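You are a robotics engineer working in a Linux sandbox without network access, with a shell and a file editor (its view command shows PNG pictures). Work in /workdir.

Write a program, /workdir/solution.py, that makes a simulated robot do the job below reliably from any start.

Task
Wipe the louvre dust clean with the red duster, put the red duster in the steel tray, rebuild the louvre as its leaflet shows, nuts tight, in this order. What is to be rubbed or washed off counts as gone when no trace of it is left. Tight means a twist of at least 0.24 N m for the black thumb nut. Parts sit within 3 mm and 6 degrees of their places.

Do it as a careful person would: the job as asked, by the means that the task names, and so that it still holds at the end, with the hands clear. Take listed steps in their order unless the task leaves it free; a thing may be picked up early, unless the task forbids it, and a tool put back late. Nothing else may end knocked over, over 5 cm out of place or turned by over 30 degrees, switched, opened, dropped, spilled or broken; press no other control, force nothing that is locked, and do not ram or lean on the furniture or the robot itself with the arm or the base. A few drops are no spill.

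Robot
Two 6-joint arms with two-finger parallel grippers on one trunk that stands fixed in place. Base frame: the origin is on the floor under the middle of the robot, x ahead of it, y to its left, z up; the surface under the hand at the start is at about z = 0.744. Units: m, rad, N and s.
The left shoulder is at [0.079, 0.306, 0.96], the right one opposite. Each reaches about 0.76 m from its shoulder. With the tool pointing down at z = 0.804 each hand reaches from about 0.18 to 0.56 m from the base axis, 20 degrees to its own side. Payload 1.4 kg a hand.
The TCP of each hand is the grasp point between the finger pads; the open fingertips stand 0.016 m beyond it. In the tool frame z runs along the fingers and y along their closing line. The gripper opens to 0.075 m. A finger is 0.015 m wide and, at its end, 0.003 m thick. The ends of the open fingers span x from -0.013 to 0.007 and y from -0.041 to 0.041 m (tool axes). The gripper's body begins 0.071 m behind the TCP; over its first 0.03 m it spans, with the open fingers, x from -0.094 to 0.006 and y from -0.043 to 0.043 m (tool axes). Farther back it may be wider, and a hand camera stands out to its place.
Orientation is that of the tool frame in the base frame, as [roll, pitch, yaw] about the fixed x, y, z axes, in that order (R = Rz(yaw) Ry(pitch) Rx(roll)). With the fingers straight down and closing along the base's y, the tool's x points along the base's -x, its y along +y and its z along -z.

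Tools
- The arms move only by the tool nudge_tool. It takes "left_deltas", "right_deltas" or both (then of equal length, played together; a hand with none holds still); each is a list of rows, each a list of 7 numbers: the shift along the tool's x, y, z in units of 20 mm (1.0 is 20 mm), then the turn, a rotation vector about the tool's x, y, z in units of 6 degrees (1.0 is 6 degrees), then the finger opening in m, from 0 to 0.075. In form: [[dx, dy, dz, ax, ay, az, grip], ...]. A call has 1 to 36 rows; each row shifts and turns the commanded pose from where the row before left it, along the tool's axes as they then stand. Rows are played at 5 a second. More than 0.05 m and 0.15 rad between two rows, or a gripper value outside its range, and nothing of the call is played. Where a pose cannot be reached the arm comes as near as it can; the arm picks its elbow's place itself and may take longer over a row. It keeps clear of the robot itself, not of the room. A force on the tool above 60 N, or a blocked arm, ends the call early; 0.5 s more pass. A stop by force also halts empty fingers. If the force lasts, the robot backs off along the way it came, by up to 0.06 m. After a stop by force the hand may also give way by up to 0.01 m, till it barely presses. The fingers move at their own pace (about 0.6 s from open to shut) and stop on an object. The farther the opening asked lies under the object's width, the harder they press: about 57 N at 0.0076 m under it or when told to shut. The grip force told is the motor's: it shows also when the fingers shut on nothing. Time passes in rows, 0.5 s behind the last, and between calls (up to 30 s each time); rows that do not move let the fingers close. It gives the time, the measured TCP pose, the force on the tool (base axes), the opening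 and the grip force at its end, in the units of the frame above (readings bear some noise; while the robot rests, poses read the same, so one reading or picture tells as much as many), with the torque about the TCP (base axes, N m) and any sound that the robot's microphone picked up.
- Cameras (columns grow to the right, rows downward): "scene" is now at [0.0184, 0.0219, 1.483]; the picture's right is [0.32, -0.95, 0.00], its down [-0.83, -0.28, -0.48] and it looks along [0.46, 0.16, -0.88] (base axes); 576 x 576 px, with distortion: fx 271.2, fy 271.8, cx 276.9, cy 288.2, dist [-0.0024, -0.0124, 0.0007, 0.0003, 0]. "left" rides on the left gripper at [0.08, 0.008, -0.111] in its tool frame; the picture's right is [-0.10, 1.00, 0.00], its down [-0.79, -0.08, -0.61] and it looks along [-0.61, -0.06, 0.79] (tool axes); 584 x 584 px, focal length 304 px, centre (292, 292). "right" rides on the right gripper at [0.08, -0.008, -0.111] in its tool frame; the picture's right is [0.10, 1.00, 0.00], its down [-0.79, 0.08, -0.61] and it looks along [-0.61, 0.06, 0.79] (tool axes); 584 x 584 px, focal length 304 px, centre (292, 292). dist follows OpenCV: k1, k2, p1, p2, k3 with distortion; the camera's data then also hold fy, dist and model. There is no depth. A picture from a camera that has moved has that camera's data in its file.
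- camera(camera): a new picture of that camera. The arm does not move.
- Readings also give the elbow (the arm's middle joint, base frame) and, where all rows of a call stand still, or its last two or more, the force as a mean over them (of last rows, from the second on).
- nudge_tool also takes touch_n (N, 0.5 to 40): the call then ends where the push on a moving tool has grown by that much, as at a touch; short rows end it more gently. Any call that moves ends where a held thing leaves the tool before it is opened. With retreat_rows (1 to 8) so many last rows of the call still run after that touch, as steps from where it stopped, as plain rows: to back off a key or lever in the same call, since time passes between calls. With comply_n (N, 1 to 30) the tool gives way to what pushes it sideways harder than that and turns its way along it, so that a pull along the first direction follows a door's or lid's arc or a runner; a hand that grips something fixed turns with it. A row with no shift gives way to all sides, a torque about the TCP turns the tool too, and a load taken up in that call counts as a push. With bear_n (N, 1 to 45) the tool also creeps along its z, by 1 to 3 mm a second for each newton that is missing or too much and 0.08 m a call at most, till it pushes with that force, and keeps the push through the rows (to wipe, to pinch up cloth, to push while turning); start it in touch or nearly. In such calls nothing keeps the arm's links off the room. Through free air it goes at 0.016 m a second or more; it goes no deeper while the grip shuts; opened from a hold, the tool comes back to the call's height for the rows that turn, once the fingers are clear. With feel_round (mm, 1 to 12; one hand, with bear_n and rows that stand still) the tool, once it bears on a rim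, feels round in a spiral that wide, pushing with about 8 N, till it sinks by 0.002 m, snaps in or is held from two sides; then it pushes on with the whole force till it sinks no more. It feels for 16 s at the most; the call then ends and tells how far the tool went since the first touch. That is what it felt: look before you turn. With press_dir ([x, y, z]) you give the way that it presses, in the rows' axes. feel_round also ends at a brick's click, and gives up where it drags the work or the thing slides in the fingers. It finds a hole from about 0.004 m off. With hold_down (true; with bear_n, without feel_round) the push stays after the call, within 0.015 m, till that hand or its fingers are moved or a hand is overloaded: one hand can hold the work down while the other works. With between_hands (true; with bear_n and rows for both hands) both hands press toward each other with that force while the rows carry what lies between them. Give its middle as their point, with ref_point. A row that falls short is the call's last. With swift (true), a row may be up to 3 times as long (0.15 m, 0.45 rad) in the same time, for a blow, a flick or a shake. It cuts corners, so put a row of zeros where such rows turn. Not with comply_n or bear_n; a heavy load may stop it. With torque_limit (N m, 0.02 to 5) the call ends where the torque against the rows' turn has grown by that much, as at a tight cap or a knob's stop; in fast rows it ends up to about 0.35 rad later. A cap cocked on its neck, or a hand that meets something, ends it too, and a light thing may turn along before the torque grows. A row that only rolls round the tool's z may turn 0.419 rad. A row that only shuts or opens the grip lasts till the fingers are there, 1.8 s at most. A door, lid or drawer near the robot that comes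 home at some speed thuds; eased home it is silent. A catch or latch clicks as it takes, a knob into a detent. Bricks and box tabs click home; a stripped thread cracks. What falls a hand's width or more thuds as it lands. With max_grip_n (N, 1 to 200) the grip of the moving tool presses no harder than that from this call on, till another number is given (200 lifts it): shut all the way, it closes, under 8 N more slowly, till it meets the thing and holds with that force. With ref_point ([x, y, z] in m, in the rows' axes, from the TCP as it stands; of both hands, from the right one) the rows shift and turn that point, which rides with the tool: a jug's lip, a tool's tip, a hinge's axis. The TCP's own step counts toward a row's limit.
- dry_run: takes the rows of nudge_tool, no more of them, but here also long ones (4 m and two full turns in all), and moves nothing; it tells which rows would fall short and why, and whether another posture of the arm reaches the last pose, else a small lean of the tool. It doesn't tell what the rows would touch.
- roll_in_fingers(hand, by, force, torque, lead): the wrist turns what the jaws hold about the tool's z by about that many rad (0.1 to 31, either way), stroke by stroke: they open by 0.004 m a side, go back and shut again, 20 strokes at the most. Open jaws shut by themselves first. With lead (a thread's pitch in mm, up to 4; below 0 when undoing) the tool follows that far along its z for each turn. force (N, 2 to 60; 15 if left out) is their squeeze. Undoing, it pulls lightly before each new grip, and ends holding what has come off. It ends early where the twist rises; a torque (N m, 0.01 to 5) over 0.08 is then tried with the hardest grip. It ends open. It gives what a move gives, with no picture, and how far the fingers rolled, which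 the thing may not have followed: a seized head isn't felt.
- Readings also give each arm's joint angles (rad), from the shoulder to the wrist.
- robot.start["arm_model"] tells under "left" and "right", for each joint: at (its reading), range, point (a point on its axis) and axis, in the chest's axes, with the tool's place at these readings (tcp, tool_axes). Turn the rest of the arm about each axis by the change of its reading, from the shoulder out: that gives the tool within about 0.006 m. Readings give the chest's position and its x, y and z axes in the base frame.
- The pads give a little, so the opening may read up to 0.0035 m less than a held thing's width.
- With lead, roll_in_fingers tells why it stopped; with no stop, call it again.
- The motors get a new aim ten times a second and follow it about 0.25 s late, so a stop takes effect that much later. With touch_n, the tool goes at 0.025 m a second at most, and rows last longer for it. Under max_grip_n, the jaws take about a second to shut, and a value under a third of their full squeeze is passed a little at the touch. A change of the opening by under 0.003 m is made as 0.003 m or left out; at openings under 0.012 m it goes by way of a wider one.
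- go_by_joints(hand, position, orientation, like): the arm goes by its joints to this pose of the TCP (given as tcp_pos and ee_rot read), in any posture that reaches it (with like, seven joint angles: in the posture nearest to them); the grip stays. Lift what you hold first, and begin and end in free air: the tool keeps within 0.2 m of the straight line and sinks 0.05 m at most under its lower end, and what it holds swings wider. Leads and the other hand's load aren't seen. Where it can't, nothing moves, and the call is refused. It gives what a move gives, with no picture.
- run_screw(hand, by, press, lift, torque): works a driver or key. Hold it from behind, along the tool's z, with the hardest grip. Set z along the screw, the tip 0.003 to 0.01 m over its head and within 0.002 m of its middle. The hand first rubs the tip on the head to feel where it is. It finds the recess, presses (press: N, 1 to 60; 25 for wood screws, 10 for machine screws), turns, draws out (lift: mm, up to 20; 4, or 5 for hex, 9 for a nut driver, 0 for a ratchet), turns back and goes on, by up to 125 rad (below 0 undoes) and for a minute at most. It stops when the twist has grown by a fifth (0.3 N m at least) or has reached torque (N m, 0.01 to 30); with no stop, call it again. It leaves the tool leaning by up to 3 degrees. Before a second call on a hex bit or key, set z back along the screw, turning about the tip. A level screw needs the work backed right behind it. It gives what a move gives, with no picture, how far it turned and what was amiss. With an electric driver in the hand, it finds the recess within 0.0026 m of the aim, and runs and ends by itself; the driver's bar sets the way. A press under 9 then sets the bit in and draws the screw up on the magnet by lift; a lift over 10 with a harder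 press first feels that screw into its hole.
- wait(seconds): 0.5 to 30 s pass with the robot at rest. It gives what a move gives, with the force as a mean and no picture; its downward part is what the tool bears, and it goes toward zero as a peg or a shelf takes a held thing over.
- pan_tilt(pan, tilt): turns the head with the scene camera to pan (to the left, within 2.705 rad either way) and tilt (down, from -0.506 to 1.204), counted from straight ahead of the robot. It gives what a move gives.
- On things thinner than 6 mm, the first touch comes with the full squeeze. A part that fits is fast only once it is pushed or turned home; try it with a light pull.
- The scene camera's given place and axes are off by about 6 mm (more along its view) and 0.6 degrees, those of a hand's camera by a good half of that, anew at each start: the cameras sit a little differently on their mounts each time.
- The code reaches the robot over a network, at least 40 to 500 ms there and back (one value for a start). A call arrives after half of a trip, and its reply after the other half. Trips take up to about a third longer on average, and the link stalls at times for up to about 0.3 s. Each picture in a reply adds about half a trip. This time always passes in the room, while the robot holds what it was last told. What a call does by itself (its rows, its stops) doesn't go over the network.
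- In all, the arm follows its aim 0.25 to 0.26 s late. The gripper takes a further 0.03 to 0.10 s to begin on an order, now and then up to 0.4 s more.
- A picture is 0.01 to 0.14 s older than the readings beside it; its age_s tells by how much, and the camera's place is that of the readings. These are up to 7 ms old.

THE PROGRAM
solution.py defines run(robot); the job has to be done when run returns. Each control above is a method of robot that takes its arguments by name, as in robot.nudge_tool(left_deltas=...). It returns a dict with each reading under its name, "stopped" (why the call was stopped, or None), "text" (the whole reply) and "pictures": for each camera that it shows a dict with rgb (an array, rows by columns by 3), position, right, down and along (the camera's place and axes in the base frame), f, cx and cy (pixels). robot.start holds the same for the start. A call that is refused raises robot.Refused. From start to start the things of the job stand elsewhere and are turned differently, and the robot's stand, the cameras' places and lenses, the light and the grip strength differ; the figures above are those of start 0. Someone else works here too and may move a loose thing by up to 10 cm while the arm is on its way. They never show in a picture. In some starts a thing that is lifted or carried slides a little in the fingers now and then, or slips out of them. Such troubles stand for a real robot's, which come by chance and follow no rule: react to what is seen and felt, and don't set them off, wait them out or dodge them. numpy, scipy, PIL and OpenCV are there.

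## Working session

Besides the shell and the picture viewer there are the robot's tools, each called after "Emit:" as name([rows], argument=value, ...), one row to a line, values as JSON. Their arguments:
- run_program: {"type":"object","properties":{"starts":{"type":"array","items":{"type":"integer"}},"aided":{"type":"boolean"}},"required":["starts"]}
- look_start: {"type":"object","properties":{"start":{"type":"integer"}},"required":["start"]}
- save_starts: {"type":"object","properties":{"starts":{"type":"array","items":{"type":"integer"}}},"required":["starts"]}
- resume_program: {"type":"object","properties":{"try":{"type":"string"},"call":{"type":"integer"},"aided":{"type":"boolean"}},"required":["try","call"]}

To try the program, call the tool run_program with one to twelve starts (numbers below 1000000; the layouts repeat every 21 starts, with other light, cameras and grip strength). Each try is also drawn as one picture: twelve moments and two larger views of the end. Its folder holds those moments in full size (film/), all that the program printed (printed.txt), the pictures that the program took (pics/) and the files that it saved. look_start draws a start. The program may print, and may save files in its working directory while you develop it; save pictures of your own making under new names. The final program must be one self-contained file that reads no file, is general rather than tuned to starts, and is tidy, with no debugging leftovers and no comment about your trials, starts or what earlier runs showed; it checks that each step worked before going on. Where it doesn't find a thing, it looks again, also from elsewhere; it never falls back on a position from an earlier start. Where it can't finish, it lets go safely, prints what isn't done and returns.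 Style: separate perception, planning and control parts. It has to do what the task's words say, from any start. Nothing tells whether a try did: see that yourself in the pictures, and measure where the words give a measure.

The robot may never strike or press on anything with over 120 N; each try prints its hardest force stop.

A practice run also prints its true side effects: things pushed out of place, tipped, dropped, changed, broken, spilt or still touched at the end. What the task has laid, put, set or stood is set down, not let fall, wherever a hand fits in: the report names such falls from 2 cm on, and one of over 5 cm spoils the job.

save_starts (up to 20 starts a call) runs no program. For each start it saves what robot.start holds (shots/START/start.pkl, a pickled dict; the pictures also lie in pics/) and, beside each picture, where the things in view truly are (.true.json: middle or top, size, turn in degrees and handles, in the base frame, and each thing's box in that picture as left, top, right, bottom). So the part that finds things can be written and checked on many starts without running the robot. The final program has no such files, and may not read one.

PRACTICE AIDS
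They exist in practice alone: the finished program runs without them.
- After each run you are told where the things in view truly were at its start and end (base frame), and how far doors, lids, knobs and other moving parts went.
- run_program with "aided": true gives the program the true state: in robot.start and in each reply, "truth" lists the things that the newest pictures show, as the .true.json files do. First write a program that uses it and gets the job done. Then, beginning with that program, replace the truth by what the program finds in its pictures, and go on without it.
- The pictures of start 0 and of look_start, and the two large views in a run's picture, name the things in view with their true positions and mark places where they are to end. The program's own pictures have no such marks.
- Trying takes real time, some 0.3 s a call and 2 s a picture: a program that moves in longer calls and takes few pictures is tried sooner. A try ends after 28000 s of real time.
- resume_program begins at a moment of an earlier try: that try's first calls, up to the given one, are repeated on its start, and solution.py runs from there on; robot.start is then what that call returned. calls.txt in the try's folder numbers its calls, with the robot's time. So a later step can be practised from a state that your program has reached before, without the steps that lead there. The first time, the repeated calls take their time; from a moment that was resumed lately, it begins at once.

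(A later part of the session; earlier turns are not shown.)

```bash
cd /workdir && cat src/60_room.py; cd dev; python t29.py 584 3 033_start118 490,504,444 2>&1 | tail -3; python - <<'E'
from dv import *
for run in ('033_start118','031_start34','031_start55'):
    d=data(run);print([(m[:3,3].round(3),m[:3,:3].round(2),h) for m,h in d['leaflet']],d['table'])
E
```

```text
# ======================================================================================================
# Planning: what stands in the room, and how to keep clear of it
# ======================================================================================================


class Room:
    """All that a hand must not run into, as blocks."""

    BODY_MARGIN = 0.006
    WRIST_RADIUS = 0.045

    def __init__(self, base):
        self.platform = Box(base @ pose([0.036, 0, 0.882]), (0.24, 0.83, 0.05))
        self.table = np.array([-0.15, 0.3, -0.4, 0.4])
        self.leaflet, self.idle_arm, self.things, self.lost, self.bare_stands, self.held = [], [], [], [], [], None

    def all_of(self, part, fitted=False):
        return [thing for thing in self.things if thing.part is part and thing.fitted == fitted]

    def lose(self, thing):
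        self.things = [other for other in self.things if other is not thing]
        self.lost.append(thing)

    def tall_blocks(self, without=()):
        """The leaflet, the robot itself, and the walls, which may begin right behind the table and to its left."""
        walls = [Box.between(-2, 2, self.table[3] + 0.01, 2, -1, 2), Box.between(self.table[1] + 0.01, 2, -2, 2, -1, 2)]
        return walls + self.leaflet + [self.platform] + [block for block in self.idle_arm if block not in without]

    def blocks(self, without=()):
        return self.tall_blocks(without) + self.low_blocks(without)

    def low_blocks(self, without=()):
        loose = [thing.box() for thing in self.things if thing not in without and thing is not self.held]
        return FRAME_BLOCKS + STUD_BLOCKS + FRAME_FEET + loose + [box for _, box in self.bare_stands] + [box for thing in self.things for box in thing.stand]

    def all_but(self, part):
        """Blocks for all on the table that is known not to be a loose part of this kind."""
        others = [thing for thing in self.things if (thing.part is not part or thing.fitted or thing.astray) and thing.part is not DUSTER]
        stands = [box for thing in others if thing.part is not part for box in thing.stand]
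        stands += [box for owner, box in self.bare_stands if owner is not part]
        return FRAME_BLOCKS + STUD_BLOCKS + FRAME_FEET + self.leaflet + stands + [thing.box(0.002) for thing in others]

    def area_round(self, point, reach):
        """The bounds of a square round a point, kept off the table's far and side edges."""
        top = self.table + [0, -0.02, 0.02, -0.02]
        return np.clip(np.repeat(point[:2], 2) + reach * np.array([-1, 1, -1, 1]), np.repeat(top[::2], 2), np.repeat(top[1::2], 2))

    @staticmethod
    def distance(points, blocks, limit=0.07):
        """For each row of points, how near it comes to a block; nothing counts beyond the limit."""
        nearest = np.full(len(points), limit)
        middles = points.mean(1)
        sizes = norm(points - middles[:, None]).max(1)
        for block in blocks:
            near = block.distance(middles) < sizes + nearest
            if near.any():
                nearest[near] = np.minimum(nearest[near], block.distance(points[near]).min(1))
        return nearest

    def clearance(self, tools, opening, without=(), load=None, table=True):
        """How far the hand, and the points of a load in tool axes, stay from everything at each pose."""
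        fingers, body = Hand.skin(opening)
        fingers, body = apply(tools, fingers if load is None else np.vstack([fingers, load])), apply(tools, body)
        blocks = self.blocks(without)
        wrist = apply(tools, [Kinematics.TOOL_TO_WRIST, (-0.044, 0, -0.24)])
        gaps = [self.distance(fingers, blocks), self.distance(body, blocks) - self.BODY_MARGIN,
                self.distance(wrist, self.tall_blocks(without), 0.12) - self.WRIST_RADIUS, body[..., 2].min(1) - TABLE - self.BODY_MARGIN]
        return np.min(gaps + [fingers[..., 2].min(1) - TABLE] * table, 0)


def eased(count):
    return (1 - np.cos(np.pi * np.arange(1, count + 1) / count)) / 2


def route(room, calibration, start, goal, opening, load=None):
    """Joint angles from start to goal, arched as little as keeps the hand clear; and how clear it stays."""
    shares = np.linspace(0, 1, 41)
    straight = start + np.outer(shares, goal - start)
    arch = np.sin(np.pi * shares)[:, None] ** 0.8
    best = None
    for lift, draw in ((0, 0), (0.08, 0), (0.16, 0), (0.16, 0.12), (0.3, 0.1), (0.3, 0.3), (0.45, 0.15), (0.5, 0.45), (0.7, 0.5)):
        path = straight + arch * [0, -lift, draw, lift - draw, 0, 0]
        path = np.clip(path, Kinematics.LOW + 0.02, Kinematics.HIGH - 0.02)
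        tools = calibration.tool(path)
        gaps = room.clearance(tools, opening, load=load)
        travel = np.r_[0, np.cumsum(norm(np.diff(place_of(tools), axis=0)))]
        wanted = np.minimum(0.025, np.minimum(gaps[0] + 0.15 * travel, gaps[-1] + 0.15 * (travel[-1] - travel)))
        lack = (wanted - gaps).max()
        if best is None or lack < best[0] - 0.001:
            best = lack, path, gaps.min()
        if lack < 0.002:
            break
    return best[1:]


def parking_place(room, calibration):
    """The hand drawn in beside its shoulder, swung as far outward as the room allows."""
    kinematics = calibration.kinematics
    swings = kinematics.side * np.arange(90, -21, -10) * DEG
    tools = pose(kinematics.root + np.c_[0.24 * np.cos(swings), 0.24 * np.sin(swings), np.full(len(swings), 0.03)],
                 tool_axes(swings, 5 * DEG))
    joints = kinematics.inverse(tools)
    gaps = np.minimum.accumulate(room.clearance(calibration.tool(joints), Hand.OPEN)[::-1])[::-1]
    return joints[np.argmax(gaps >= min(0.04, gaps.max()))]


def viewpoint(room, calibration, now, points, yaw=None, nearest=0.13, gap=0.03, load=None):
    """Joint angles from which the camera sees the points steeply and large; and a cost, infinite if there are none."""
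    points = np.atleast_2d(points)
    middle = points.mean(0)
    outward = middle - place_of(calibration.root)
    heading = np.arctan2(outward[1], outward[0])
    yaws, tilts, distances, leads = grid(heading + span(105, 15) * DEG, np.arange(0, 46, 9) * DEG,
                                         nearest * 1.2 ** np.arange(7), np.array([8, 16, 24]) * DEG)
    axes = tool_axes(yaws, tilts)
    rays = (axes @ np.c_[-np.sin(leads), 0 * leads, np.cos(leads)][..., None])[..., 0]
    tools = pose(middle - rays * distances[:, None] - axes @ place_of(calibration.mount), axes)
    joints = calibration.rough_joints(tools)
    seen = apply(inv(tools @ calibration.mount), points)
    seen = seen[..., :2] / np.maximum(seen[..., 2:], 1e-3)
    eyes = place_of(tools @ calibration.mount)[:, None]
    hidden = np.any([block.hides(points, eyes) for block in [*FRAME_CORE, room.platform.grown(0.015)]], 0)
    missed = (hidden | (np.abs(seen[..., 0]) > 0.88) | (seen[..., 1] < -0.88) | (seen[..., 1] > -0.17)).mean(1)
    costs = 1.5 * (tilts + leads) ** 2 + 1.5 * np.log(distances / nearest) + 8 * missed + 0.15 * norm(joints - now)
    costs += 0.2 * np.abs(yaws - heading) if yaw is None else np.abs(wrap(yaws - yaw))
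    costs[(calibration.kinematics.slack(joints) < 0.08) | (norm(place_of(tools)[:, :2] - place_of(calibration.root)[:2]) < 0.17)] = np.inf
    for batch in np.array_split(np.argsort(costs)[:np.isfinite(costs).sum()], 12):
        clear = batch[room.clearance(tools[batch], Hand.OPEN, load=load) > gap] if len(batch) else batch
        if len(clear):
            return joints[clear[0]], costs[clear[0]]
    return None, np.inf
[(array([ 0.42, -0.02,  0.04]), array([[ 0.54, -0.06, -0.84],
       [ 0.03,  1.  , -0.05],
       [ 0.84,  0.  ,  0.54]]), array([0.15, 0.22, 0.1 ]))] [-0.16  0.55 -0.62  0.61]
[(array([ 0.42, -0.02,  0.04]), array([[ 0.54, -0.06, -0.84],
       [ 0.03,  1.  , -0.05],
       [ 0.84,  0.  ,  0.54]]), array([0.15, 0.22, 0.1 ]))] [-0.16  0.56 -0.62  0.61]
[(array([ 0.42, -0.02,  0.04]), array([[ 0.54, -0.06, -0.84],
       [ 0.03,  1.  , -0.05],
       [ 0.84,  0.  ,  0.54]]), array([0.15, 0.22, 0.1 ]))] [-0.16  0.56 -0.62  0.61]
```

View /workdir/v/a.png

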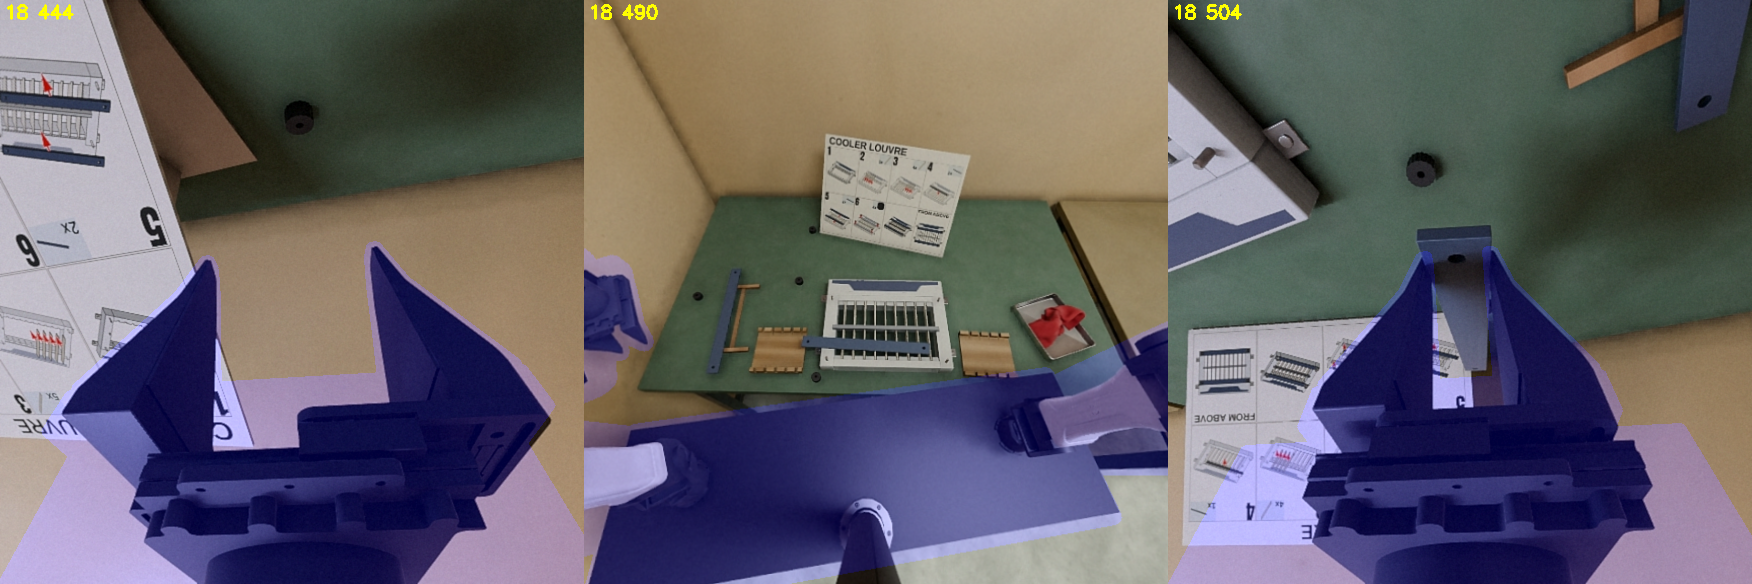

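```bash
cd /workdir && python - <<'E'
import sys;sys.path.insert(0,'dev')
from ed import *
sub('85',("""        self.carry(0.04)
        self.grasp.arm.drag(raised(self.grasp.goal @ inv(self.in_hand), -0.003), way)
""","""        start, self.grasp.goal = self.grasp.goal, shifted(self.grasp.goal, way)
        self.carry(0.04)
        self.grasp.arm.glide(raised(start @ inv(self.in_hand), 0.03), step=0.012)
        self.grasp.arm.drag(raised(start @ inv(self.in_hand), -0.003), way)
"""))
E
grep CHECKPOINT runs/033_start118/log.txt | sed -n 15p; ./lg 033_start131 410 601 | grep -v -E "fingers|poise" | cut -c1-180
```

```text
[441] === CHECKPOINT bringing the nuts within reach t 814.1 real 1517
 |[0 -0.3 1.2] 1.4
415  SLID strip [2 -1 4] tilt 2 h 54
418 held True fit 74/83/220 [0 -0.1 0 0 0 -0] ['true' ([87.7 3.1 29.0] 1)] mine [86.5 2.1 33.6 89.8]
431 comb 4.0 |[-0.1 -1.5 2.2] 0.6
434 in True rip [1.4 -1.8 11.1]
435  SLID strip [-2 1 5] tilt 4 h 12 |[1.5 1.8 5.7] 5.9
437 swung True fit 71/82/220 [0 -2.4 -0.8 1 -1.6 1.3]
445  seen [-3.3 9.4]
451 HUNT trim strip [87.5 0 6 90] (array([91.2 0.5 16.1 -90.7]) array([-0.06 -0.08 0.99])) ['true' ([90.3 1.4 12.0] 4)]
451  seen [-3.4 10.3]
451 sits False ['true' ([90.3 1.4 12.0] 4)]
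451 TROUBLE the trim strip is not seen down in its seat
457  seen [-3.4 9.4]
463 HUNT trim strip [87.5 0 6 90] (array([91.2 0.5 16  89.3]) array([0.06 0.09 0.99])) ['true' ([90.3 1.4 12.0] 4)]
463  seen [-3.3 10.2]
463 sits False ['true' ([90.3 1.4 12.0] 4)]
466 grasp left 2.26 [92.9 71.8 29.1] yaw -90.0 tilt -3.4 roll -9.9 -> [86.5 -72.5 14.5] yaw 90.0 tilt -0.0 roll -5.0 |[-0.6 1.1 0.4] -0.1
472  SLID strip [4 0 0] tilt 8 h 68
476 held True fit 61/75/220 [0 0.1 0 -0.4 0.1 -0.3] ['true' ([86 4.6 32.0] 5)] mine [86.3 3.2 33.5 90]
483 comb 4.0 |[0.2 -1.1 2.6] -1.6
486 in True rip [2.1 -1.4 11.3] |[0.8 1.1 1.9] 1.7
489 swung True fit 59/74/220 [0.1 -0.2 0.1 -0.3 -1.1 0.2]
497  seen [0.2 -0.3]
497 sits True ['true' ([87.2 1.2 2.0] 0)]
497 == fitting trim strip 2 t 942.9 real 1265
500 stock strip(48480) [1 1 1 0 0 6]
500 grasp left 4.29 [-90.2 511.2 -6.8] yaw -13.6 tilt 4.9 roll 11.0 -> [42.1 -99.5 13.8] yaw 90.0 tilt 4.9 roll 11.0 |[0.2 -1 1] 0.5
508  SLID strip [2 -1 4] tilt 1 h 60
511 held True fit 36/48/220 [0 0.8 0 0.8 -0.1 0.1] ['true' ([39.8 42.8 22.0] 1)] mine [40.7 39.2 26.4 89.9] |[-0.2 -0.5 0.3] 1.0
523 grasp left 2.59 [39.3 120.1 17] yaw -90.4 tilt -0.1 roll -0.0 -> [-87.5 -72.5 15] yaw 90.0 tilt -0.0 roll 0.0 |[-1 0.4 -1.1] 1.1
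528 ROUTE GAP 1.7
529  SLID strip [5 1 1] tilt 1 h 63
533 held True fit 48/68/208 [0 -0.1 0 0.1 0.1 -0.1] ['true' ([-90.9 6.3 31.0] 1)] mine [-89.7 4.4 32.8 90.2]
540 in True rip [-0.7 -0.4 7.3]
541  SLID strip [-2 -1 5] tilt 4 h 9 |[0.2 1 4.7] 13.9
543 swung True fit 61/70/208 [0 -2.6 0.2 0.3 -0.5 0.5]
551  seen [-3.5 8.5]
553 TROUBLE the left hand finds no place to look from
559  seen [-3.5 9.9]
561 TROUBLE the left hand finds no place to look from
567  seen [-3.4 10]
569 TROUBLE the left hand finds no place to look from
575  seen [-3.5 9.6]
577 TROUBLE the left hand finds no place to look from
583  seen [-3.4 9.9]
585 TROUBLE the left hand finds no place to look from
591  seen [-3.5 10.1]
593 TROUBLE the left hand finds no place to look from
599  seen [-3.5 9.8]
601 TROUBLE the left hand finds no place to look from
601 SKIPPED the left hand finds no place to look from
601 PRINT Not done: fitting trim strip 2 as the left hand finds no place to look from.
601 == finish t 1145.6 real 1427
```

```bash
cd /workdir && cat > dev/t52.py <<'E'
import glob,re,sys,numpy as np
num=lambda s:[float(x) for x in re.findall(r'-?\d+\.?\d*',s)]
R=[]
for f in sorted(glob.glob('/workdir/keep/0[23]*/log.txt')):
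    if f.split('/')[3]<'023': continue
    last=None;n0=0
    for l in open(f):
        m=re.match(r'\[(\d+)\] +(.*)',l)
        if not m: continue
        n,t=int(m[1]),m[2]
        if t.startswith('in True rip'): n0=n;z=num(t)[2]
        if t.startswith('press'): F=num(t)[-1]
        if t.startswith('swung'):
            mo=num(t.split('[')[1]);last=(f.split('/')[3],n,n-n0,'True' in t,mo[1],round(mo[5]-mo[1]*2.59,1),mo[2],F,z)
            if 'False' in t: R.append(last+(None,));last=None
        if t.startswith('sits') and last: R.append(last+('True' in t.split('[')[0],));last=None
print(len(R));print(np.sort([r[5] for r in R if r[-1]]));print(np.bincount([r[2] for r in R]))
for r in R:
    if not r[-1]: print(r)
E
python dev/t52.py; python dev/t36.py '03[13]*'
```

```text
130
[-3.6 -3.4 -1.3 -0.9 -0.8 -0.5 -0.3 -0.1 -0.   0.  -0.   0.  -0.   0.1
  0.2  0.3  0.4  0.4  0.7  1.   1.   1.1  1.1  1.3  1.3  1.5  1.7  1.8
  1.8  1.9  1.9  1.9  1.9  2.   2.3  2.5  2.5  2.6  2.6  2.6  2.6  2.8
  2.8  3.1  3.1  3.2  3.3  3.4  3.4  3.4  3.5  3.6  3.6  3.7  3.7  3.8
  3.8  3.8  3.9  3.9  4.   4.   4.   4.2  4.5  4.5  4.5  4.6  4.6  4.6
  4.6  4.8  4.9  5.   5.2  5.2  5.3  5.4  5.7  5.8  5.8  5.9  5.9  5.9
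  5.9  6.1  6.2  6.4  6.4  6.5  6.5  6.6  6.7  6.8  6.9  6.9  7.2  7.2
  7.2  7.3  7.4]
[ 0  0  0 99  0  4  0  5  0 22]
('023_start60', 483, 9, False, -3.2, 9.0, 0.5, 4.5, 8.9, None)
('027_start48', 420, 3, True, -0.7, 5.2, 0.1, 3.0, 5.4, False)
('027_start59', 444, 9, False, -7.4, 19.7, -0.9, 9.5, 15.1, None)
('027_start59', 470, 9, False, -6.3, 16.7, -1.1, 9.2, 14.6, None)
('027_start59', 517, 9, False, -3.5, 9.8, 0.2, 1.8, 15.0, None)
('027_start59', 551, 9, False, -0.6, 1.4, -0.0, 8.4, 14.6, None)
('027_start84', 398, 7, False, -2.1, 5.3, 3.0, 10.1, 7.3, None)
('027_start84', 477, 9, False, -4.5, 12.1, -0.1, 2.9, 8.7, None)
('027_start84', 500, 9, False, -3.9, 10.4, -0.2, 1.7, 9.4, None)
('027_start84', 536, 3, True, -1.1, 3.5, 0.1, 1.4, 7.3, False)
('031_start76', 615, 9, False, -5.2, 13.5, 0.4, 2.2, 6.6, None)
('031_start76', 649, 9, False, -5.2, 13.5, 0.3, 0.7, 9.6, None)
('032_start105', 562, 9, False, -4.9, 12.8, 1.3, 22.3, 11.8, None)
('032_start105', 581, 9, False, -3.7, 9.9, 0.9, 19.8, 11.5, None)
('032_start106', 562, 9, False, -3.1, 8.2, 0.3, 5.6, 8.0, None)
('032_start106', 581, 9, False, -3.2, 8.6, 0.2, 6.5, 8.1, None)
('032_start107', 472, 9, False, -2.9, 7.5, 0.3, 5.1, 9.0, None)
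('032_start107', 495, 9, False, 1.0, -2.5, 0.1, 4.4, 8.9, None)
('032_start108', 451, 3, True, -1.9, 5.2, 0.0, 4.5, 8.1, False)
('032_start109', 438, 9, False, -3.6, 9.4, -2.5, 5.1, 13.3, None)
('032_start109', 465, 9, False, -4.1, 10.7, -0.5, 4.4, 8.0, None)
('032_start110', 563, 9, False, -3.2, 8.7, -0.1, 9.1, 8.5, None)
('032_start110', 618, 9, False, -4.2, 11.5, 0.1, 7.8, 7.9, None)
('032_start110', 637, 9, False, -4.2, 11.4, 0.0, 8.2, 8.3, None)
('032_start110', 675, 9, False, -3.7, 10.0, 0.0, 6.5, 9.1, None)
('032_start110', 693, 9, False, -3.5, 9.6, 0.1, 6.5, 7.6, None)
('032_start110', 720, 3, True, -0.9, 3.5, -0.6, 6.0, 8.5, False)
('032_start114', 432, 3, False, -0.1, 1.8, -1.9, 4.1, 10.0, None)
('033_start131', 437, 3, True, -2.4, 7.5, -0.8, 5.9, 11.1, False)
ane 232 mean [-0.   0.  -0.2  3.8  0.2  1.  12.9 -0.3] sd [0.5 0.5 1.  1.6 0.6 0.2 2.6 1.3] combs [198  18  16] fail 11
   z [ 9.4 11.  11.6 12.2 12.9 13.9 15.  19.4]
bar 41 mean [-0.2 -0.1  0.1  6.7  1.2  0.7  3.3 -1.3] sd [0.5 0.7 0.9 3.  0.8 0.5 2.2 1.7] combs [11 10 20] fail 12
   z [0.  1.  1.4 2.1 2.7 4.5 4.9 5.5]
rip 53 mean [-0.2  0.  -0.3  7.8  0.3  1.   9.  -3.4] sd [0.8 0.5 0.9 4.2 0.5 0.2 4.  1.7] combs [40 11  2] fail 2
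   z [ 4.9  6.6  7.5  8.5  9.2 10.4 11.2 12. ]
nut 115 mean [-0.  -0.   0.1  5.6  0.5  0.8  6.8 -0.2] sd [0.5 0.4 0.9 2.2 0.5 0.4 2.8 0.8] combs [61 54] fail 20
   z [ 4.2  4.6  5.   5.6  6.2  6.8  7.5 11.9]
[ 4.9  5.   5.1  5.4  6.2  6.6  6.6  6.9  7.1  7.1  7.3  7.4  7.4  7.5  7.6  7.8  8.   8.1  8.3  8.3  8.3  8.4  8.4  8.4  8.5  8.5  8.5  8.5  8.5  8.6  8.6  8.6  8.8  8.8  8.8  8.9  8.9  9.1  9.4
  9.4  9.6  9.6  9.7  9.9 10.2 10.4 10.8 11.1 11.3 11.6 12.  15.9 34.7]
```

```bash
cd /workdir && grep -n -E "STRIP =|NUT =|STUD" src/20_shapes.py | cut -c1-220; python - <<'E'
import sys;sys.path.insert(0,'dev')
from ed import *
cut('85',"    def swing(self","    def release(self",'''    def swing_onto_far_stud(self, key, hold):
        """With the strip on its near stud, lowers its far end while swinging it, until it is seen to lie flat and straight."""
        arm, phases = self.grasp.arm, np.arange(1, 17) / 16
        for angle, pitch in ((1.2, -4), (1.5, -1), (2.0, 2), (2.6, 4)):
            turns = rot_about(2, angle * DEG * np.sin(2 * np.pi * phases)) @ rot_about(1, (pitch + 3 * phases) * DEG)
            arm.play(arm.led(key @ pose(0.0045 * UP, turns) @ hold) + arm.strain(place_of(inv(hold)), 2.5 * key[:3, 0]))
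            if pitch > -4:
                arm.play([arm.q])
                fit = Fit(self.workplace.picture(arm), STRIP, self.grasp.goal, spread((0.5, 2.5, 1.2), (1, 1, 2)), key, tones=SEATS[STRIP].tones)
                if fit.share > 0.45 and fit.place[2, 3] - self.grasp.goal[2, 3] < 0.0065:
                    return abs(fit.motion[2]) < 1.8 * DEG
        return False

''')
E
cat > dev/x5.py <<'E'
import random
_R=random.Random(_os.urandom(4))
def BT(j,goal,name='trim strip'):
    c=j.workplace;TRUE(c,'',0*UP);ts=[(apply(c.Fi,[t['centre']])[0],t) for t in c.robot.last.get('truth',[]) if name in t['name']]
    if not ts: return '?'
    p,t=min(ts,key=lambda x:norm(x[0]-place_of(goal)))
    return f"T{((p-place_of(goal))*1000).round(1)} y{(t['yaw']+yaw_of(c.base)/DEG)%180-90:.0f} t{t['tilt']} h{round((t['foot_top_z'][1]-t['foot_top_z'][0])*1000)}"
def _tr(a,r,*x,**k):
    f=_H['job'].fitter if _H.get('on') else None
    if f and f.grasp: LOG(' mv',len(x[0]),a.force.round(),BT(_H['job'],f.grasp.goal))
wrap_method(Arm,'play',_tr)
before(Fitter,'swing_onto_far_stud',lambda *a:_H.update(on=True))
def _striploop(j,goal,key):
    f=j.fitter;seat=SEATS[STRIP]
    while _H.setdefault(key,0)<REPS:
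        if not f.holding: j.fetch(STRIP,goal)
        f.carry(seat.clear+0.012);true=f.in_hand;_H[key]+=1
        e=[_R.uniform(-1,1)*x*(_H[key]>1) for x in ERR];f.in_hand=true@pose([-0.1,0,0])@flat_pose(e[0]*MM,e[1]*MM,e[2]*MM,e[3]*DEG)@pose([0.1,0,0])
        ok=f.insert();_H['on']=False;f.in_hand=true;arm=f.grasp.arm;thing=f.grasp.thing
        if ok: f.release()
        LOG('RESULT',ok,np.round(e,1),BT(j,goal))
        if not ok: arm.glide(raised(arm.tool,0.05),step=0.008)
        elif _H[key]==REPS: thing.fitted=True
Job.striploop=_striploop
Job.finish=lambda j:None
STEPS=lambda s:s[:1]+[('strip loop','striploop',g,i) for i,g in enumerate(Job.STRIP_GOALS)]
E
sed -i "s/h1\[67\]\$/h(1[67]|[5678])\$/; s/ mv | held / mv | held |swung| in /" bl; python dev/build.py log.py job.py "REPS=3;ERR=(1,1,1,0.8)" x5.py
```

```text
10:STUDS = np.array([(87.5, 148.5), (87.5, -148.5), (-87.5, 148.5), (-87.5, -148.5)]) * MM
11:STUD_TOP = 20 * MM
165:STUD_BLOCKS = [Box(pose([u, v, STUD_TOP]), (0.006, 0.006, STUD_TOP)) for u, v in STUDS]
172:STRIP = Part("trim strip", ["bluish"], (326, 29, 6), holes=[(-148.5, 4), (148.5, 4)],
174:NUT = Nut("thumb nut", ["dark", "not green"], (23.2, 23.2, 13))
```

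Emit:
run_program(starts=[105,110,76,117,127,131], aided=true)

```text
start 105: the program ran to its end; ended at 501 s after 243 calls; force stops 0; side effects: none; picture: runs/038_start105/film.png
truly, at the start (base frame, m): red duster middle [0.542, -0.106, 0.755], its own corners [[0.494, 0.003, 0.748], [0.482, -0.106, 0.744], [0.627, -0.159, 0.745], [0.552, -0.115, 0.749]], 45% lying open; louvre dust middle [0.522, 0.227, 0.78], turned -97.0 degrees; steel tray top [0.347, -0.193, 0.748], turned -98.0 degrees; washed vane middle [0.418, 0.567, 0.765], turned -102.0 degrees; washed vane middle [0.413, 0.541, 0.765], turned -102.0 degrees; washed vane middle [0.408, 0.516, 0.765], turned -102.0 degrees; washed vane middle [0.402, 0.49, 0.765], turned -102.0 degrees; washed vane middle [0.397, 0.465, 0.765], turned -102.0 degrees; washed vane middle [0.319, 0.019, 0.765], turned -104.0 degrees; washed vane middle [0.313, -0.006, 0.765], turned -104.0 degrees; washed vane middle [0.307, -0.032, 0.765], turned -104.0 degrees; washed vane middle [0.3, -0.057, 0.765], turned -104.0 degrees; tie bar middle [0.592, 0.211, 0.752], turned -95.0 degrees; trim strip middle [0.558, 0.709, 0.759], turned 4.0 degrees; trim strip middle [0.562, 0.649, 0.759], turned 4.0 degrees; black thumb nut middle [0.422, 0.317, 0.75], turned 9.0 degrees
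truly, at the end (base frame, m): red duster middle [0.542, -0.106, 0.755], its own corners [[0.494, 0.003, 0.748], [0.482, -0.106, 0.744], [0.627, -0.159, 0.745], [0.552, -0.115, 0.749]], 45% lying open; louvre dust middle [0.522, 0.227, 0.78], turned -97.0 degrees; washed vane middle [0.418, 0.567, 0.765], turned -102.0 degrees; washed vane middle [0.413, 0.541, 0.765], turned -102.0 degrees; washed vane middle [0.408, 0.516, 0.765], turned -102.0 degrees; washed vane middle [0.402, 0.49, 0.765], turned -102.0 degrees; washed vane middle [0.397, 0.465, 0.765], turned -102.0 degrees; washed vane middle [0.319, 0.019, 0.765], turned -104.0 degrees; washed vane middle [0.313, -0.006, 0.765], turned -104.0 degrees; washed vane middle [0.307, -0.032, 0.765], turned -104.0 degrees; washed vane middle [0.3, -0.057, 0.765], turned -104.0 degrees; tie bar middle [0.592, 0.211, 0.752], turned -95.0 degrees; trim strip middle [0.558, 0.709, 0.759], turned 4.0 degrees; trim strip middle [0.304, 0.253, 0.783], turned 83.0 degrees; black thumb nut middle [0.422, 0.317, 0.75], turned 9.0 degrees; black thumb nut middle [0.594, 0.455, 0.75], turned 93.0 degrees

start 110: the program ran to its end; ended at 1476 s after 760 calls; force stops 0; side effects: none; picture: runs/038_start110/film.png
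truly, at the start (base frame, m): red duster middle [0.548, 0.13, 0.76], its own corners [[0.467, 0.152, 0.758], [0.519, 0.087, 0.748], [0.565, 0.037, 0.758], [0.633, 0.162, 0.751]], 43% lying open; louvre dust middle [0.443, 0.412, 0.784], turned -76.0 degrees; steel tray top [0.415, -0.033, 0.751], turned -86.0 degrees; washed vane middle [0.236, 0.689, 0.768], turned -77.0 degrees; washed vane middle [0.242, 0.663, 0.768], turned -77.0 degrees; washed vane middle [0.248, 0.638, 0.768], turned -77.0 degrees; washed vane middle [0.253, 0.613, 0.768], turned -77.0 degrees; washed vane middle [0.259, 0.587, 0.768], turned -77.0 degrees; washed vane middle [0.363, 0.174, 0.768], turned -68.0 degrees; washed vane middle [0.372, 0.15, 0.768], turned -68.0 degrees; washed vane middle [0.382, 0.126, 0.768], turned -68.0 degrees; washed vane middle [0.392, 0.102, 0.768], turned -68.0 degrees; tie bar middle [0.581, 0.385, 0.755], turned -78.0 degrees; trim strip middle [0.246, 0.857, 0.762], turned 0.0 degrees; trim strip middle [0.246, 0.797, 0.762], turned 0.0 degrees; black thumb nut middle [0.406, 0.701, 0.753], turned -48.0 degrees
truly, at the end (base frame, m): red duster middle [0.548, 0.13, 0.76], its own corners [[0.467, 0.152, 0.758], [0.519, 0.087, 0.748], [0.565, 0.037, 0.758], [0.633, 0.162, 0.751]], 43% lying open; louvre dust middle [0.443, 0.412, 0.784], turned -76.0 degrees; steel tray top [0.415, -0.033, 0.751], turned -86.0 degrees; washed vane middle [0.236, 0.689, 0.768], turned -77.0 degrees; washed vane middle [0.242, 0.663, 0.768], turned -77.0 degrees; washed vane middle [0.248, 0.638, 0.768], turned -77.0 degrees; washed vane middle [0.253, 0.613, 0.768], turned -77.0 degrees; washed vane middle [0.259, 0.587, 0.768], turned -77.0 degrees; washed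 vane middle [0.363, 0.174, 0.768], turned -68.0 degrees; washed vane middle [0.372, 0.15, 0.768], turned -68.0 degrees; washed vane middle [0.382, 0.126, 0.768], turned -68.0 degrees; washed vane middle [0.392, 0.102, 0.768], turned -68.0 degrees; tie bar middle [0.581, 0.385, 0.755], turned -78.0 degrees; trim strip middle [0.399, 0.4, 0.792], turned -76.0 degrees; trim strip middle [0.4, 0.401, 0.786], turned -76.0 degrees; black thumb nut middle [0.406, 0.701, 0.753], turned -48.0 degrees

start 76: the program ran to its end; ended at 576 s after 281 calls; force stops 0; side effects: louvre trim0 is still touched; picture: runs/038_start76/film.png
truly, at the start (base frame, m): red duster middle [0.49, -0.432, 0.762], its own corners [[0.479, -0.394, 0.741], [0.42, -0.403, 0.746], [0.492, -0.488, 0.746], [0.521, -0.402, 0.748]], 22% lying open; louvre dust middle [0.479, -0.126, 0.777], turned -99.0 degrees; steel tray top [0.308, -0.564, 0.745], turned -80.0 degrees; washed vane middle [0.343, 0.228, 0.761], turned -96.0 degrees; washed vane middle [0.34, 0.202, 0.761], turned -96.0 degrees; washed vane middle [0.337, 0.176, 0.761], turned -96.0 degrees; washed vane middle [0.334, 0.151, 0.761], turned -96.0 degrees; washed vane middle [0.331, 0.125, 0.761], turned -96.0 degrees; washed vane middle [0.26, -0.325, 0.761], turned -101.0 degrees; washed vane middle [0.255, -0.35, 0.761], turned -101.0 degrees; washed vane middle [0.251, -0.376, 0.761], turned -101.0 degrees; washed vane middle [0.246, -0.401, 0.761], turned -101.0 degrees; tie bar middle [0.561, -0.162, 0.749], turned -99.0 degrees; trim strip middle [0.456, 0.33, 0.756], turned -5.0 degrees; trim strip middle [0.451, 0.27, 0.756], turned -5.0 degrees; black thumb nut middle [0.537, 0.423, 0.747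], turned -156.0 degrees
truly, at the end (base frame, m): louvre dust middle [0.479, -0.126, 0.777], turned -99.0 degrees; steel tray top [0.308, -0.564, 0.745], turned -80.0 degrees; washed vane middle [0.343, 0.228, 0.761], turned -96.0 degrees; washed vane middle [0.34, 0.202, 0.761], turned -96.0 degrees; washed vane middle [0.337, 0.176, 0.761], turned -96.0 degrees; washed vane middle [0.334, 0.151, 0.761], turned -96.0 degrees; washed vane middle [0.331, 0.125, 0.761], turned -96.0 degrees; washed vane middle [0.26, -0.325, 0.761], turned -101.0 degrees; washed vane middle [0.255, -0.35, 0.761], turned -101.0 degrees; washed vane middle [0.251, -0.376, 0.761], turned -101.0 degrees; washed vane middle [0.246, -0.401, 0.761], turned -101.0 degrees; tie bar middle [0.561, -0.162, 0.749], turned -99.0 degrees; trim strip middle [0.436, -0.117, 0.831], turned -99.0 degrees; trim strip middle [0.451, 0.27, 0.756], turned -5.0 degrees; black thumb nut middle [0.537, 0.423, 0.747], turned -156.0 degrees; black thumb nut middle [0.554, 0.126, 0.747], turned 164.0 degrees

start 117: the program ran to its end; ended at 587 s after 298 calls; force stops 0; side effects: louvre trim1 is still touched; picture: runs/038_start117/film.png
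truly, at the start (base frame, m): red duster middle [0.709, -0.142, 0.751], its own corners [[0.623, -0.098, 0.769], [0.692, -0.176, 0.74], [0.661, -0.212, 0.736], [0.731, -0.139, 0.736]], 27% lying open; louvre dust middle [0.599, 0.079, 0.772], turned -79.0 degrees; steel tray top [0.547, -0.408, 0.739], turned -88.0 degrees; washed vane middle [0.419, 0.367, 0.756], turned -91.0 degrees; washed vane middle [0.419, 0.341, 0.756], turned -91.0 degrees; washed vane middle [0.418, 0.315, 0.756], turned -91.0 degrees; washed vane middle [0.418, 0.289, 0.756], turned -91.0 degrees; washed vane middle [0.418, 0.263, 0.756], turned -91.0 degrees; washed vane middle [0.474, -0.19, 0.756], turned -73.0 degrees; washed vane middle [0.482, -0.215, 0.756], turned -73.0 degrees; washed vane middle [0.489, -0.24, 0.756], turned -73.0 degrees; washed vane middle [0.497, -0.265, 0.756], turned -73.0 degrees; tie bar middle [0.68, 0.174, 0.743], turned 116.0 degrees; trim strip middle [0.434, 0.521, 0.75], turned 9.0 degrees; trim strip middle [0.444, 0.462, 0.75], turned 9.0 degrees; black thumb nut middle [0.472, 0.021, 0.741], turned 100.0 degrees
truly, at the end (base frame, m): red duster middle [0.709, -0.142, 0.751], its own corners [[0.623, -0.098, 0.769], [0.692, -0.176, 0.74], [0.661, -0.212, 0.736], [0.731, -0.139, 0.736]], 27% lying open; louvre dust middle [0.599, 0.079, 0.772], turned -79.0 degrees; steel tray top [0.547, -0.408, 0.739], turned -88.0 degrees; washed vane middle [0.419, 0.367, 0.756], turned -91.0 degrees; washed vane middle [0.419, 0.341, 0.756], turned -91.0 degrees; washed vane middle [0.418, 0.315, 0.756], turned -91.0 degrees; washed vane middle [0.418, 0.289, 0.756], turned -91.0 degrees; washed vane middle [0.418, 0.263, 0.756], turned -91.0 degrees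; washed vane middle [0.474, -0.19, 0.756], turned -73.0 degrees; washed vane middle [0.482, -0.215, 0.756], turned -73.0 degrees; washed vane middle [0.489, -0.24, 0.756], turned -73.0 degrees; washed vane middle [0.497, -0.265, 0.756], turned -73.0 degrees; tie bar middle [0.68, 0.174, 0.743], turned 116.0 degrees; trim strip middle [0.541, 0.115, 0.84], turned -78.0 degrees; black thumb nut middle [0.472, 0.021, 0.741], turned 100.0 degrees; black thumb nut middle [0.431, 0.1, 0.741], turned -25.0 degrees

start 127: the program ran to its end; ended at 367 s after 188 calls; force stops 0; side effects: none; picture: runs/038_start127/film.png
truly, at the start (base frame, m): red duster middle [0.685, 0.098, 0.742], its own corners [[0.643, 0.043, 0.739], [0.676, 0.103, 0.766], [0.673, 0.021, 0.742], [0.683, 0.042, 0.735]], 32% lying open; louvre dust middle [0.542, 0.354, 0.768], turned -79.0 degrees; steel tray top [0.553, -0.125, 0.735], turned -79.0 degrees; washed vane middle [0.331, 0.639, 0.752], turned -81.0 degrees; washed vane middle [0.335, 0.613, 0.752], turned -81.0 degrees; washed vane middle [0.339, 0.588, 0.752], turned -81.0 degrees; washed vane middle [0.343, 0.562, 0.752], turned -81.0 degrees; washed vane middle [0.348, 0.536, 0.752], turned -81.0 degrees; washed vane middle [0.422, 0.084, 0.752], turned -78.0 degrees; washed vane middle [0.427, 0.059, 0.752], turned -78.0 degrees; washed vane middle [0.433, 0.034, 0.752], turned -78.0 degrees; washed vane middle [0.438, 0.008, 0.752], turned -78.0 degrees; tie bar middle [0.609, 0.365, 0.739], turned -82.0 degrees; trim strip middle [0.464, 0.775, 0.746], turned 28.0 degrees; black thumb nut middle [0.4, 0.3, 0.738], turned -63.0 degrees; black thumb nut middle [0.413, 0.377, 0.738], turned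 164.0 degrees
truly, at the end (base frame, m): red duster middle [0.685, 0.098, 0.742], its own corners [[0.643, 0.043, 0.739], [0.676, 0.103, 0.766], [0.673, 0.021, 0.742], [0.683, 0.042, 0.735]], 32% lying open; louvre dust middle [0.542, 0.354, 0.768], turned -79.0 degrees; steel tray top [0.553, -0.125, 0.735], turned -79.0 degrees; washed vane middle [0.331, 0.639, 0.752], turned -81.0 degrees; washed vane middle [0.335, 0.613, 0.752], turned -81.0 degrees; washed vane middle [0.339, 0.588, 0.752], turned -81.0 degrees; washed vane middle [0.343, 0.562, 0.752], turned -81.0 degrees; washed vane middle [0.348, 0.536, 0.752], turned -81.0 degrees; washed vane middle [0.422, 0.084, 0.752], turned -78.0 degrees; washed vane middle [0.427, 0.059, 0.752], turned -78.0 degrees; washed vane middle [0.433, 0.034, 0.752], turned -78.0 degrees; washed vane middle [0.438, 0.008, 0.752], turned -78.0 degrees; tie bar middle [0.609, 0.365, 0.739], turned -82.0 degrees; trim strip middle [0.326, 0.31, 0.77], turned -78.0 degrees; trim strip middle [0.498, 0.344, 0.77], turned -79.0 degrees; black thumb nut middle [0.4, 0.3, 0.738], turned -63.0 degrees

start 131: the program ran to its end; ended at 518 s after 260 calls; force stops 0; side effects: louvre trim0 is still touched; picture: runs/038_start131/film.png
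truly, at the start (base frame, m): red duster middle [0.548, 0.13, 0.76], its own corners [[0.467, 0.152, 0.758], [0.519, 0.087, 0.748], [0.565, 0.037, 0.758], [0.633, 0.162, 0.751]], 43% lying open; louvre dust middle [0.443, 0.412, 0.784], turned -76.0 degrees; steel tray top [0.415, -0.033, 0.751], turned -86.0 degrees; washed vane middle [0.236, 0.689, 0.768], turned -77.0 degrees; washed vane middle [0.242, 0.663, 0.768], turned -77.0 degrees; washed vane middle [0.248, 0.638, 0.768], turned -77.0 degrees; washed vane middle [0.253, 0.613, 0.768], turned -77.0 degrees; washed vane middle [0.259, 0.587, 0.768], turned -77.0 degrees; washed vane middle [0.363, 0.174, 0.768], turned -68.0 degrees; washed vane middle [0.372, 0.15, 0.768], turned -68.0 degrees; washed vane middle [0.382, 0.126, 0.768], turned -68.0 degrees; washed vane middle [0.392, 0.102, 0.768], turned -68.0 degrees; tie bar middle [0.581, 0.385, 0.755], turned -78.0 degrees; trim strip middle [0.246, 0.857, 0.762], turned 0.0 degrees; trim strip middle [0.246, 0.797, 0.762], turned 0.0 degrees; black thumb nut middle [0.406, 0.701, 0.753], turned -48.0 degrees
truly, at the end (base frame, m): red duster middle [0.548, 0.13, 0.76], its own corners [[0.467, 0.152, 0.758], [0.519, 0.087, 0.748], [0.565, 0.037, 0.758], [0.633, 0.162, 0.751]], 43% lying open; louvre dust middle [0.443, 0.412, 0.784], turned -76.0 degrees; steel tray top [0.415, -0.033, 0.751], turned -86.0 degrees; washed vane middle [0.236, 0.689, 0.768], turned -77.0 degrees; washed vane middle [0.242, 0.663, 0.768], turned -77.0 degrees; washed vane middle [0.248, 0.638, 0.768], turned -77.0 degrees; washed vane middle [0.259, 0.587, 0.768], turned -77.0 degrees; washed vane middle [0.363, 0.174, 0.768], turned -68.0 degrees; washed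 vane middle [0.372, 0.15, 0.768], turned -68.0 degrees; washed vane middle [0.382, 0.126, 0.768], turned -68.0 degrees; washed vane middle [0.392, 0.102, 0.768], turned -68.0 degrees; tie bar middle [0.581, 0.385, 0.755], turned -78.0 degrees; trim strip middle [0.398, 0.4, 0.845], turned 104.0 degrees; trim strip middle [0.4, 0.401, 0.786], turned -76.0 degrees; black thumb nut middle [0.308, 0.406, 0.753], turned -13.0 degrees; black thumb nut middle [0.364, 0.35, 0.753], turned 39.0 degrees
```

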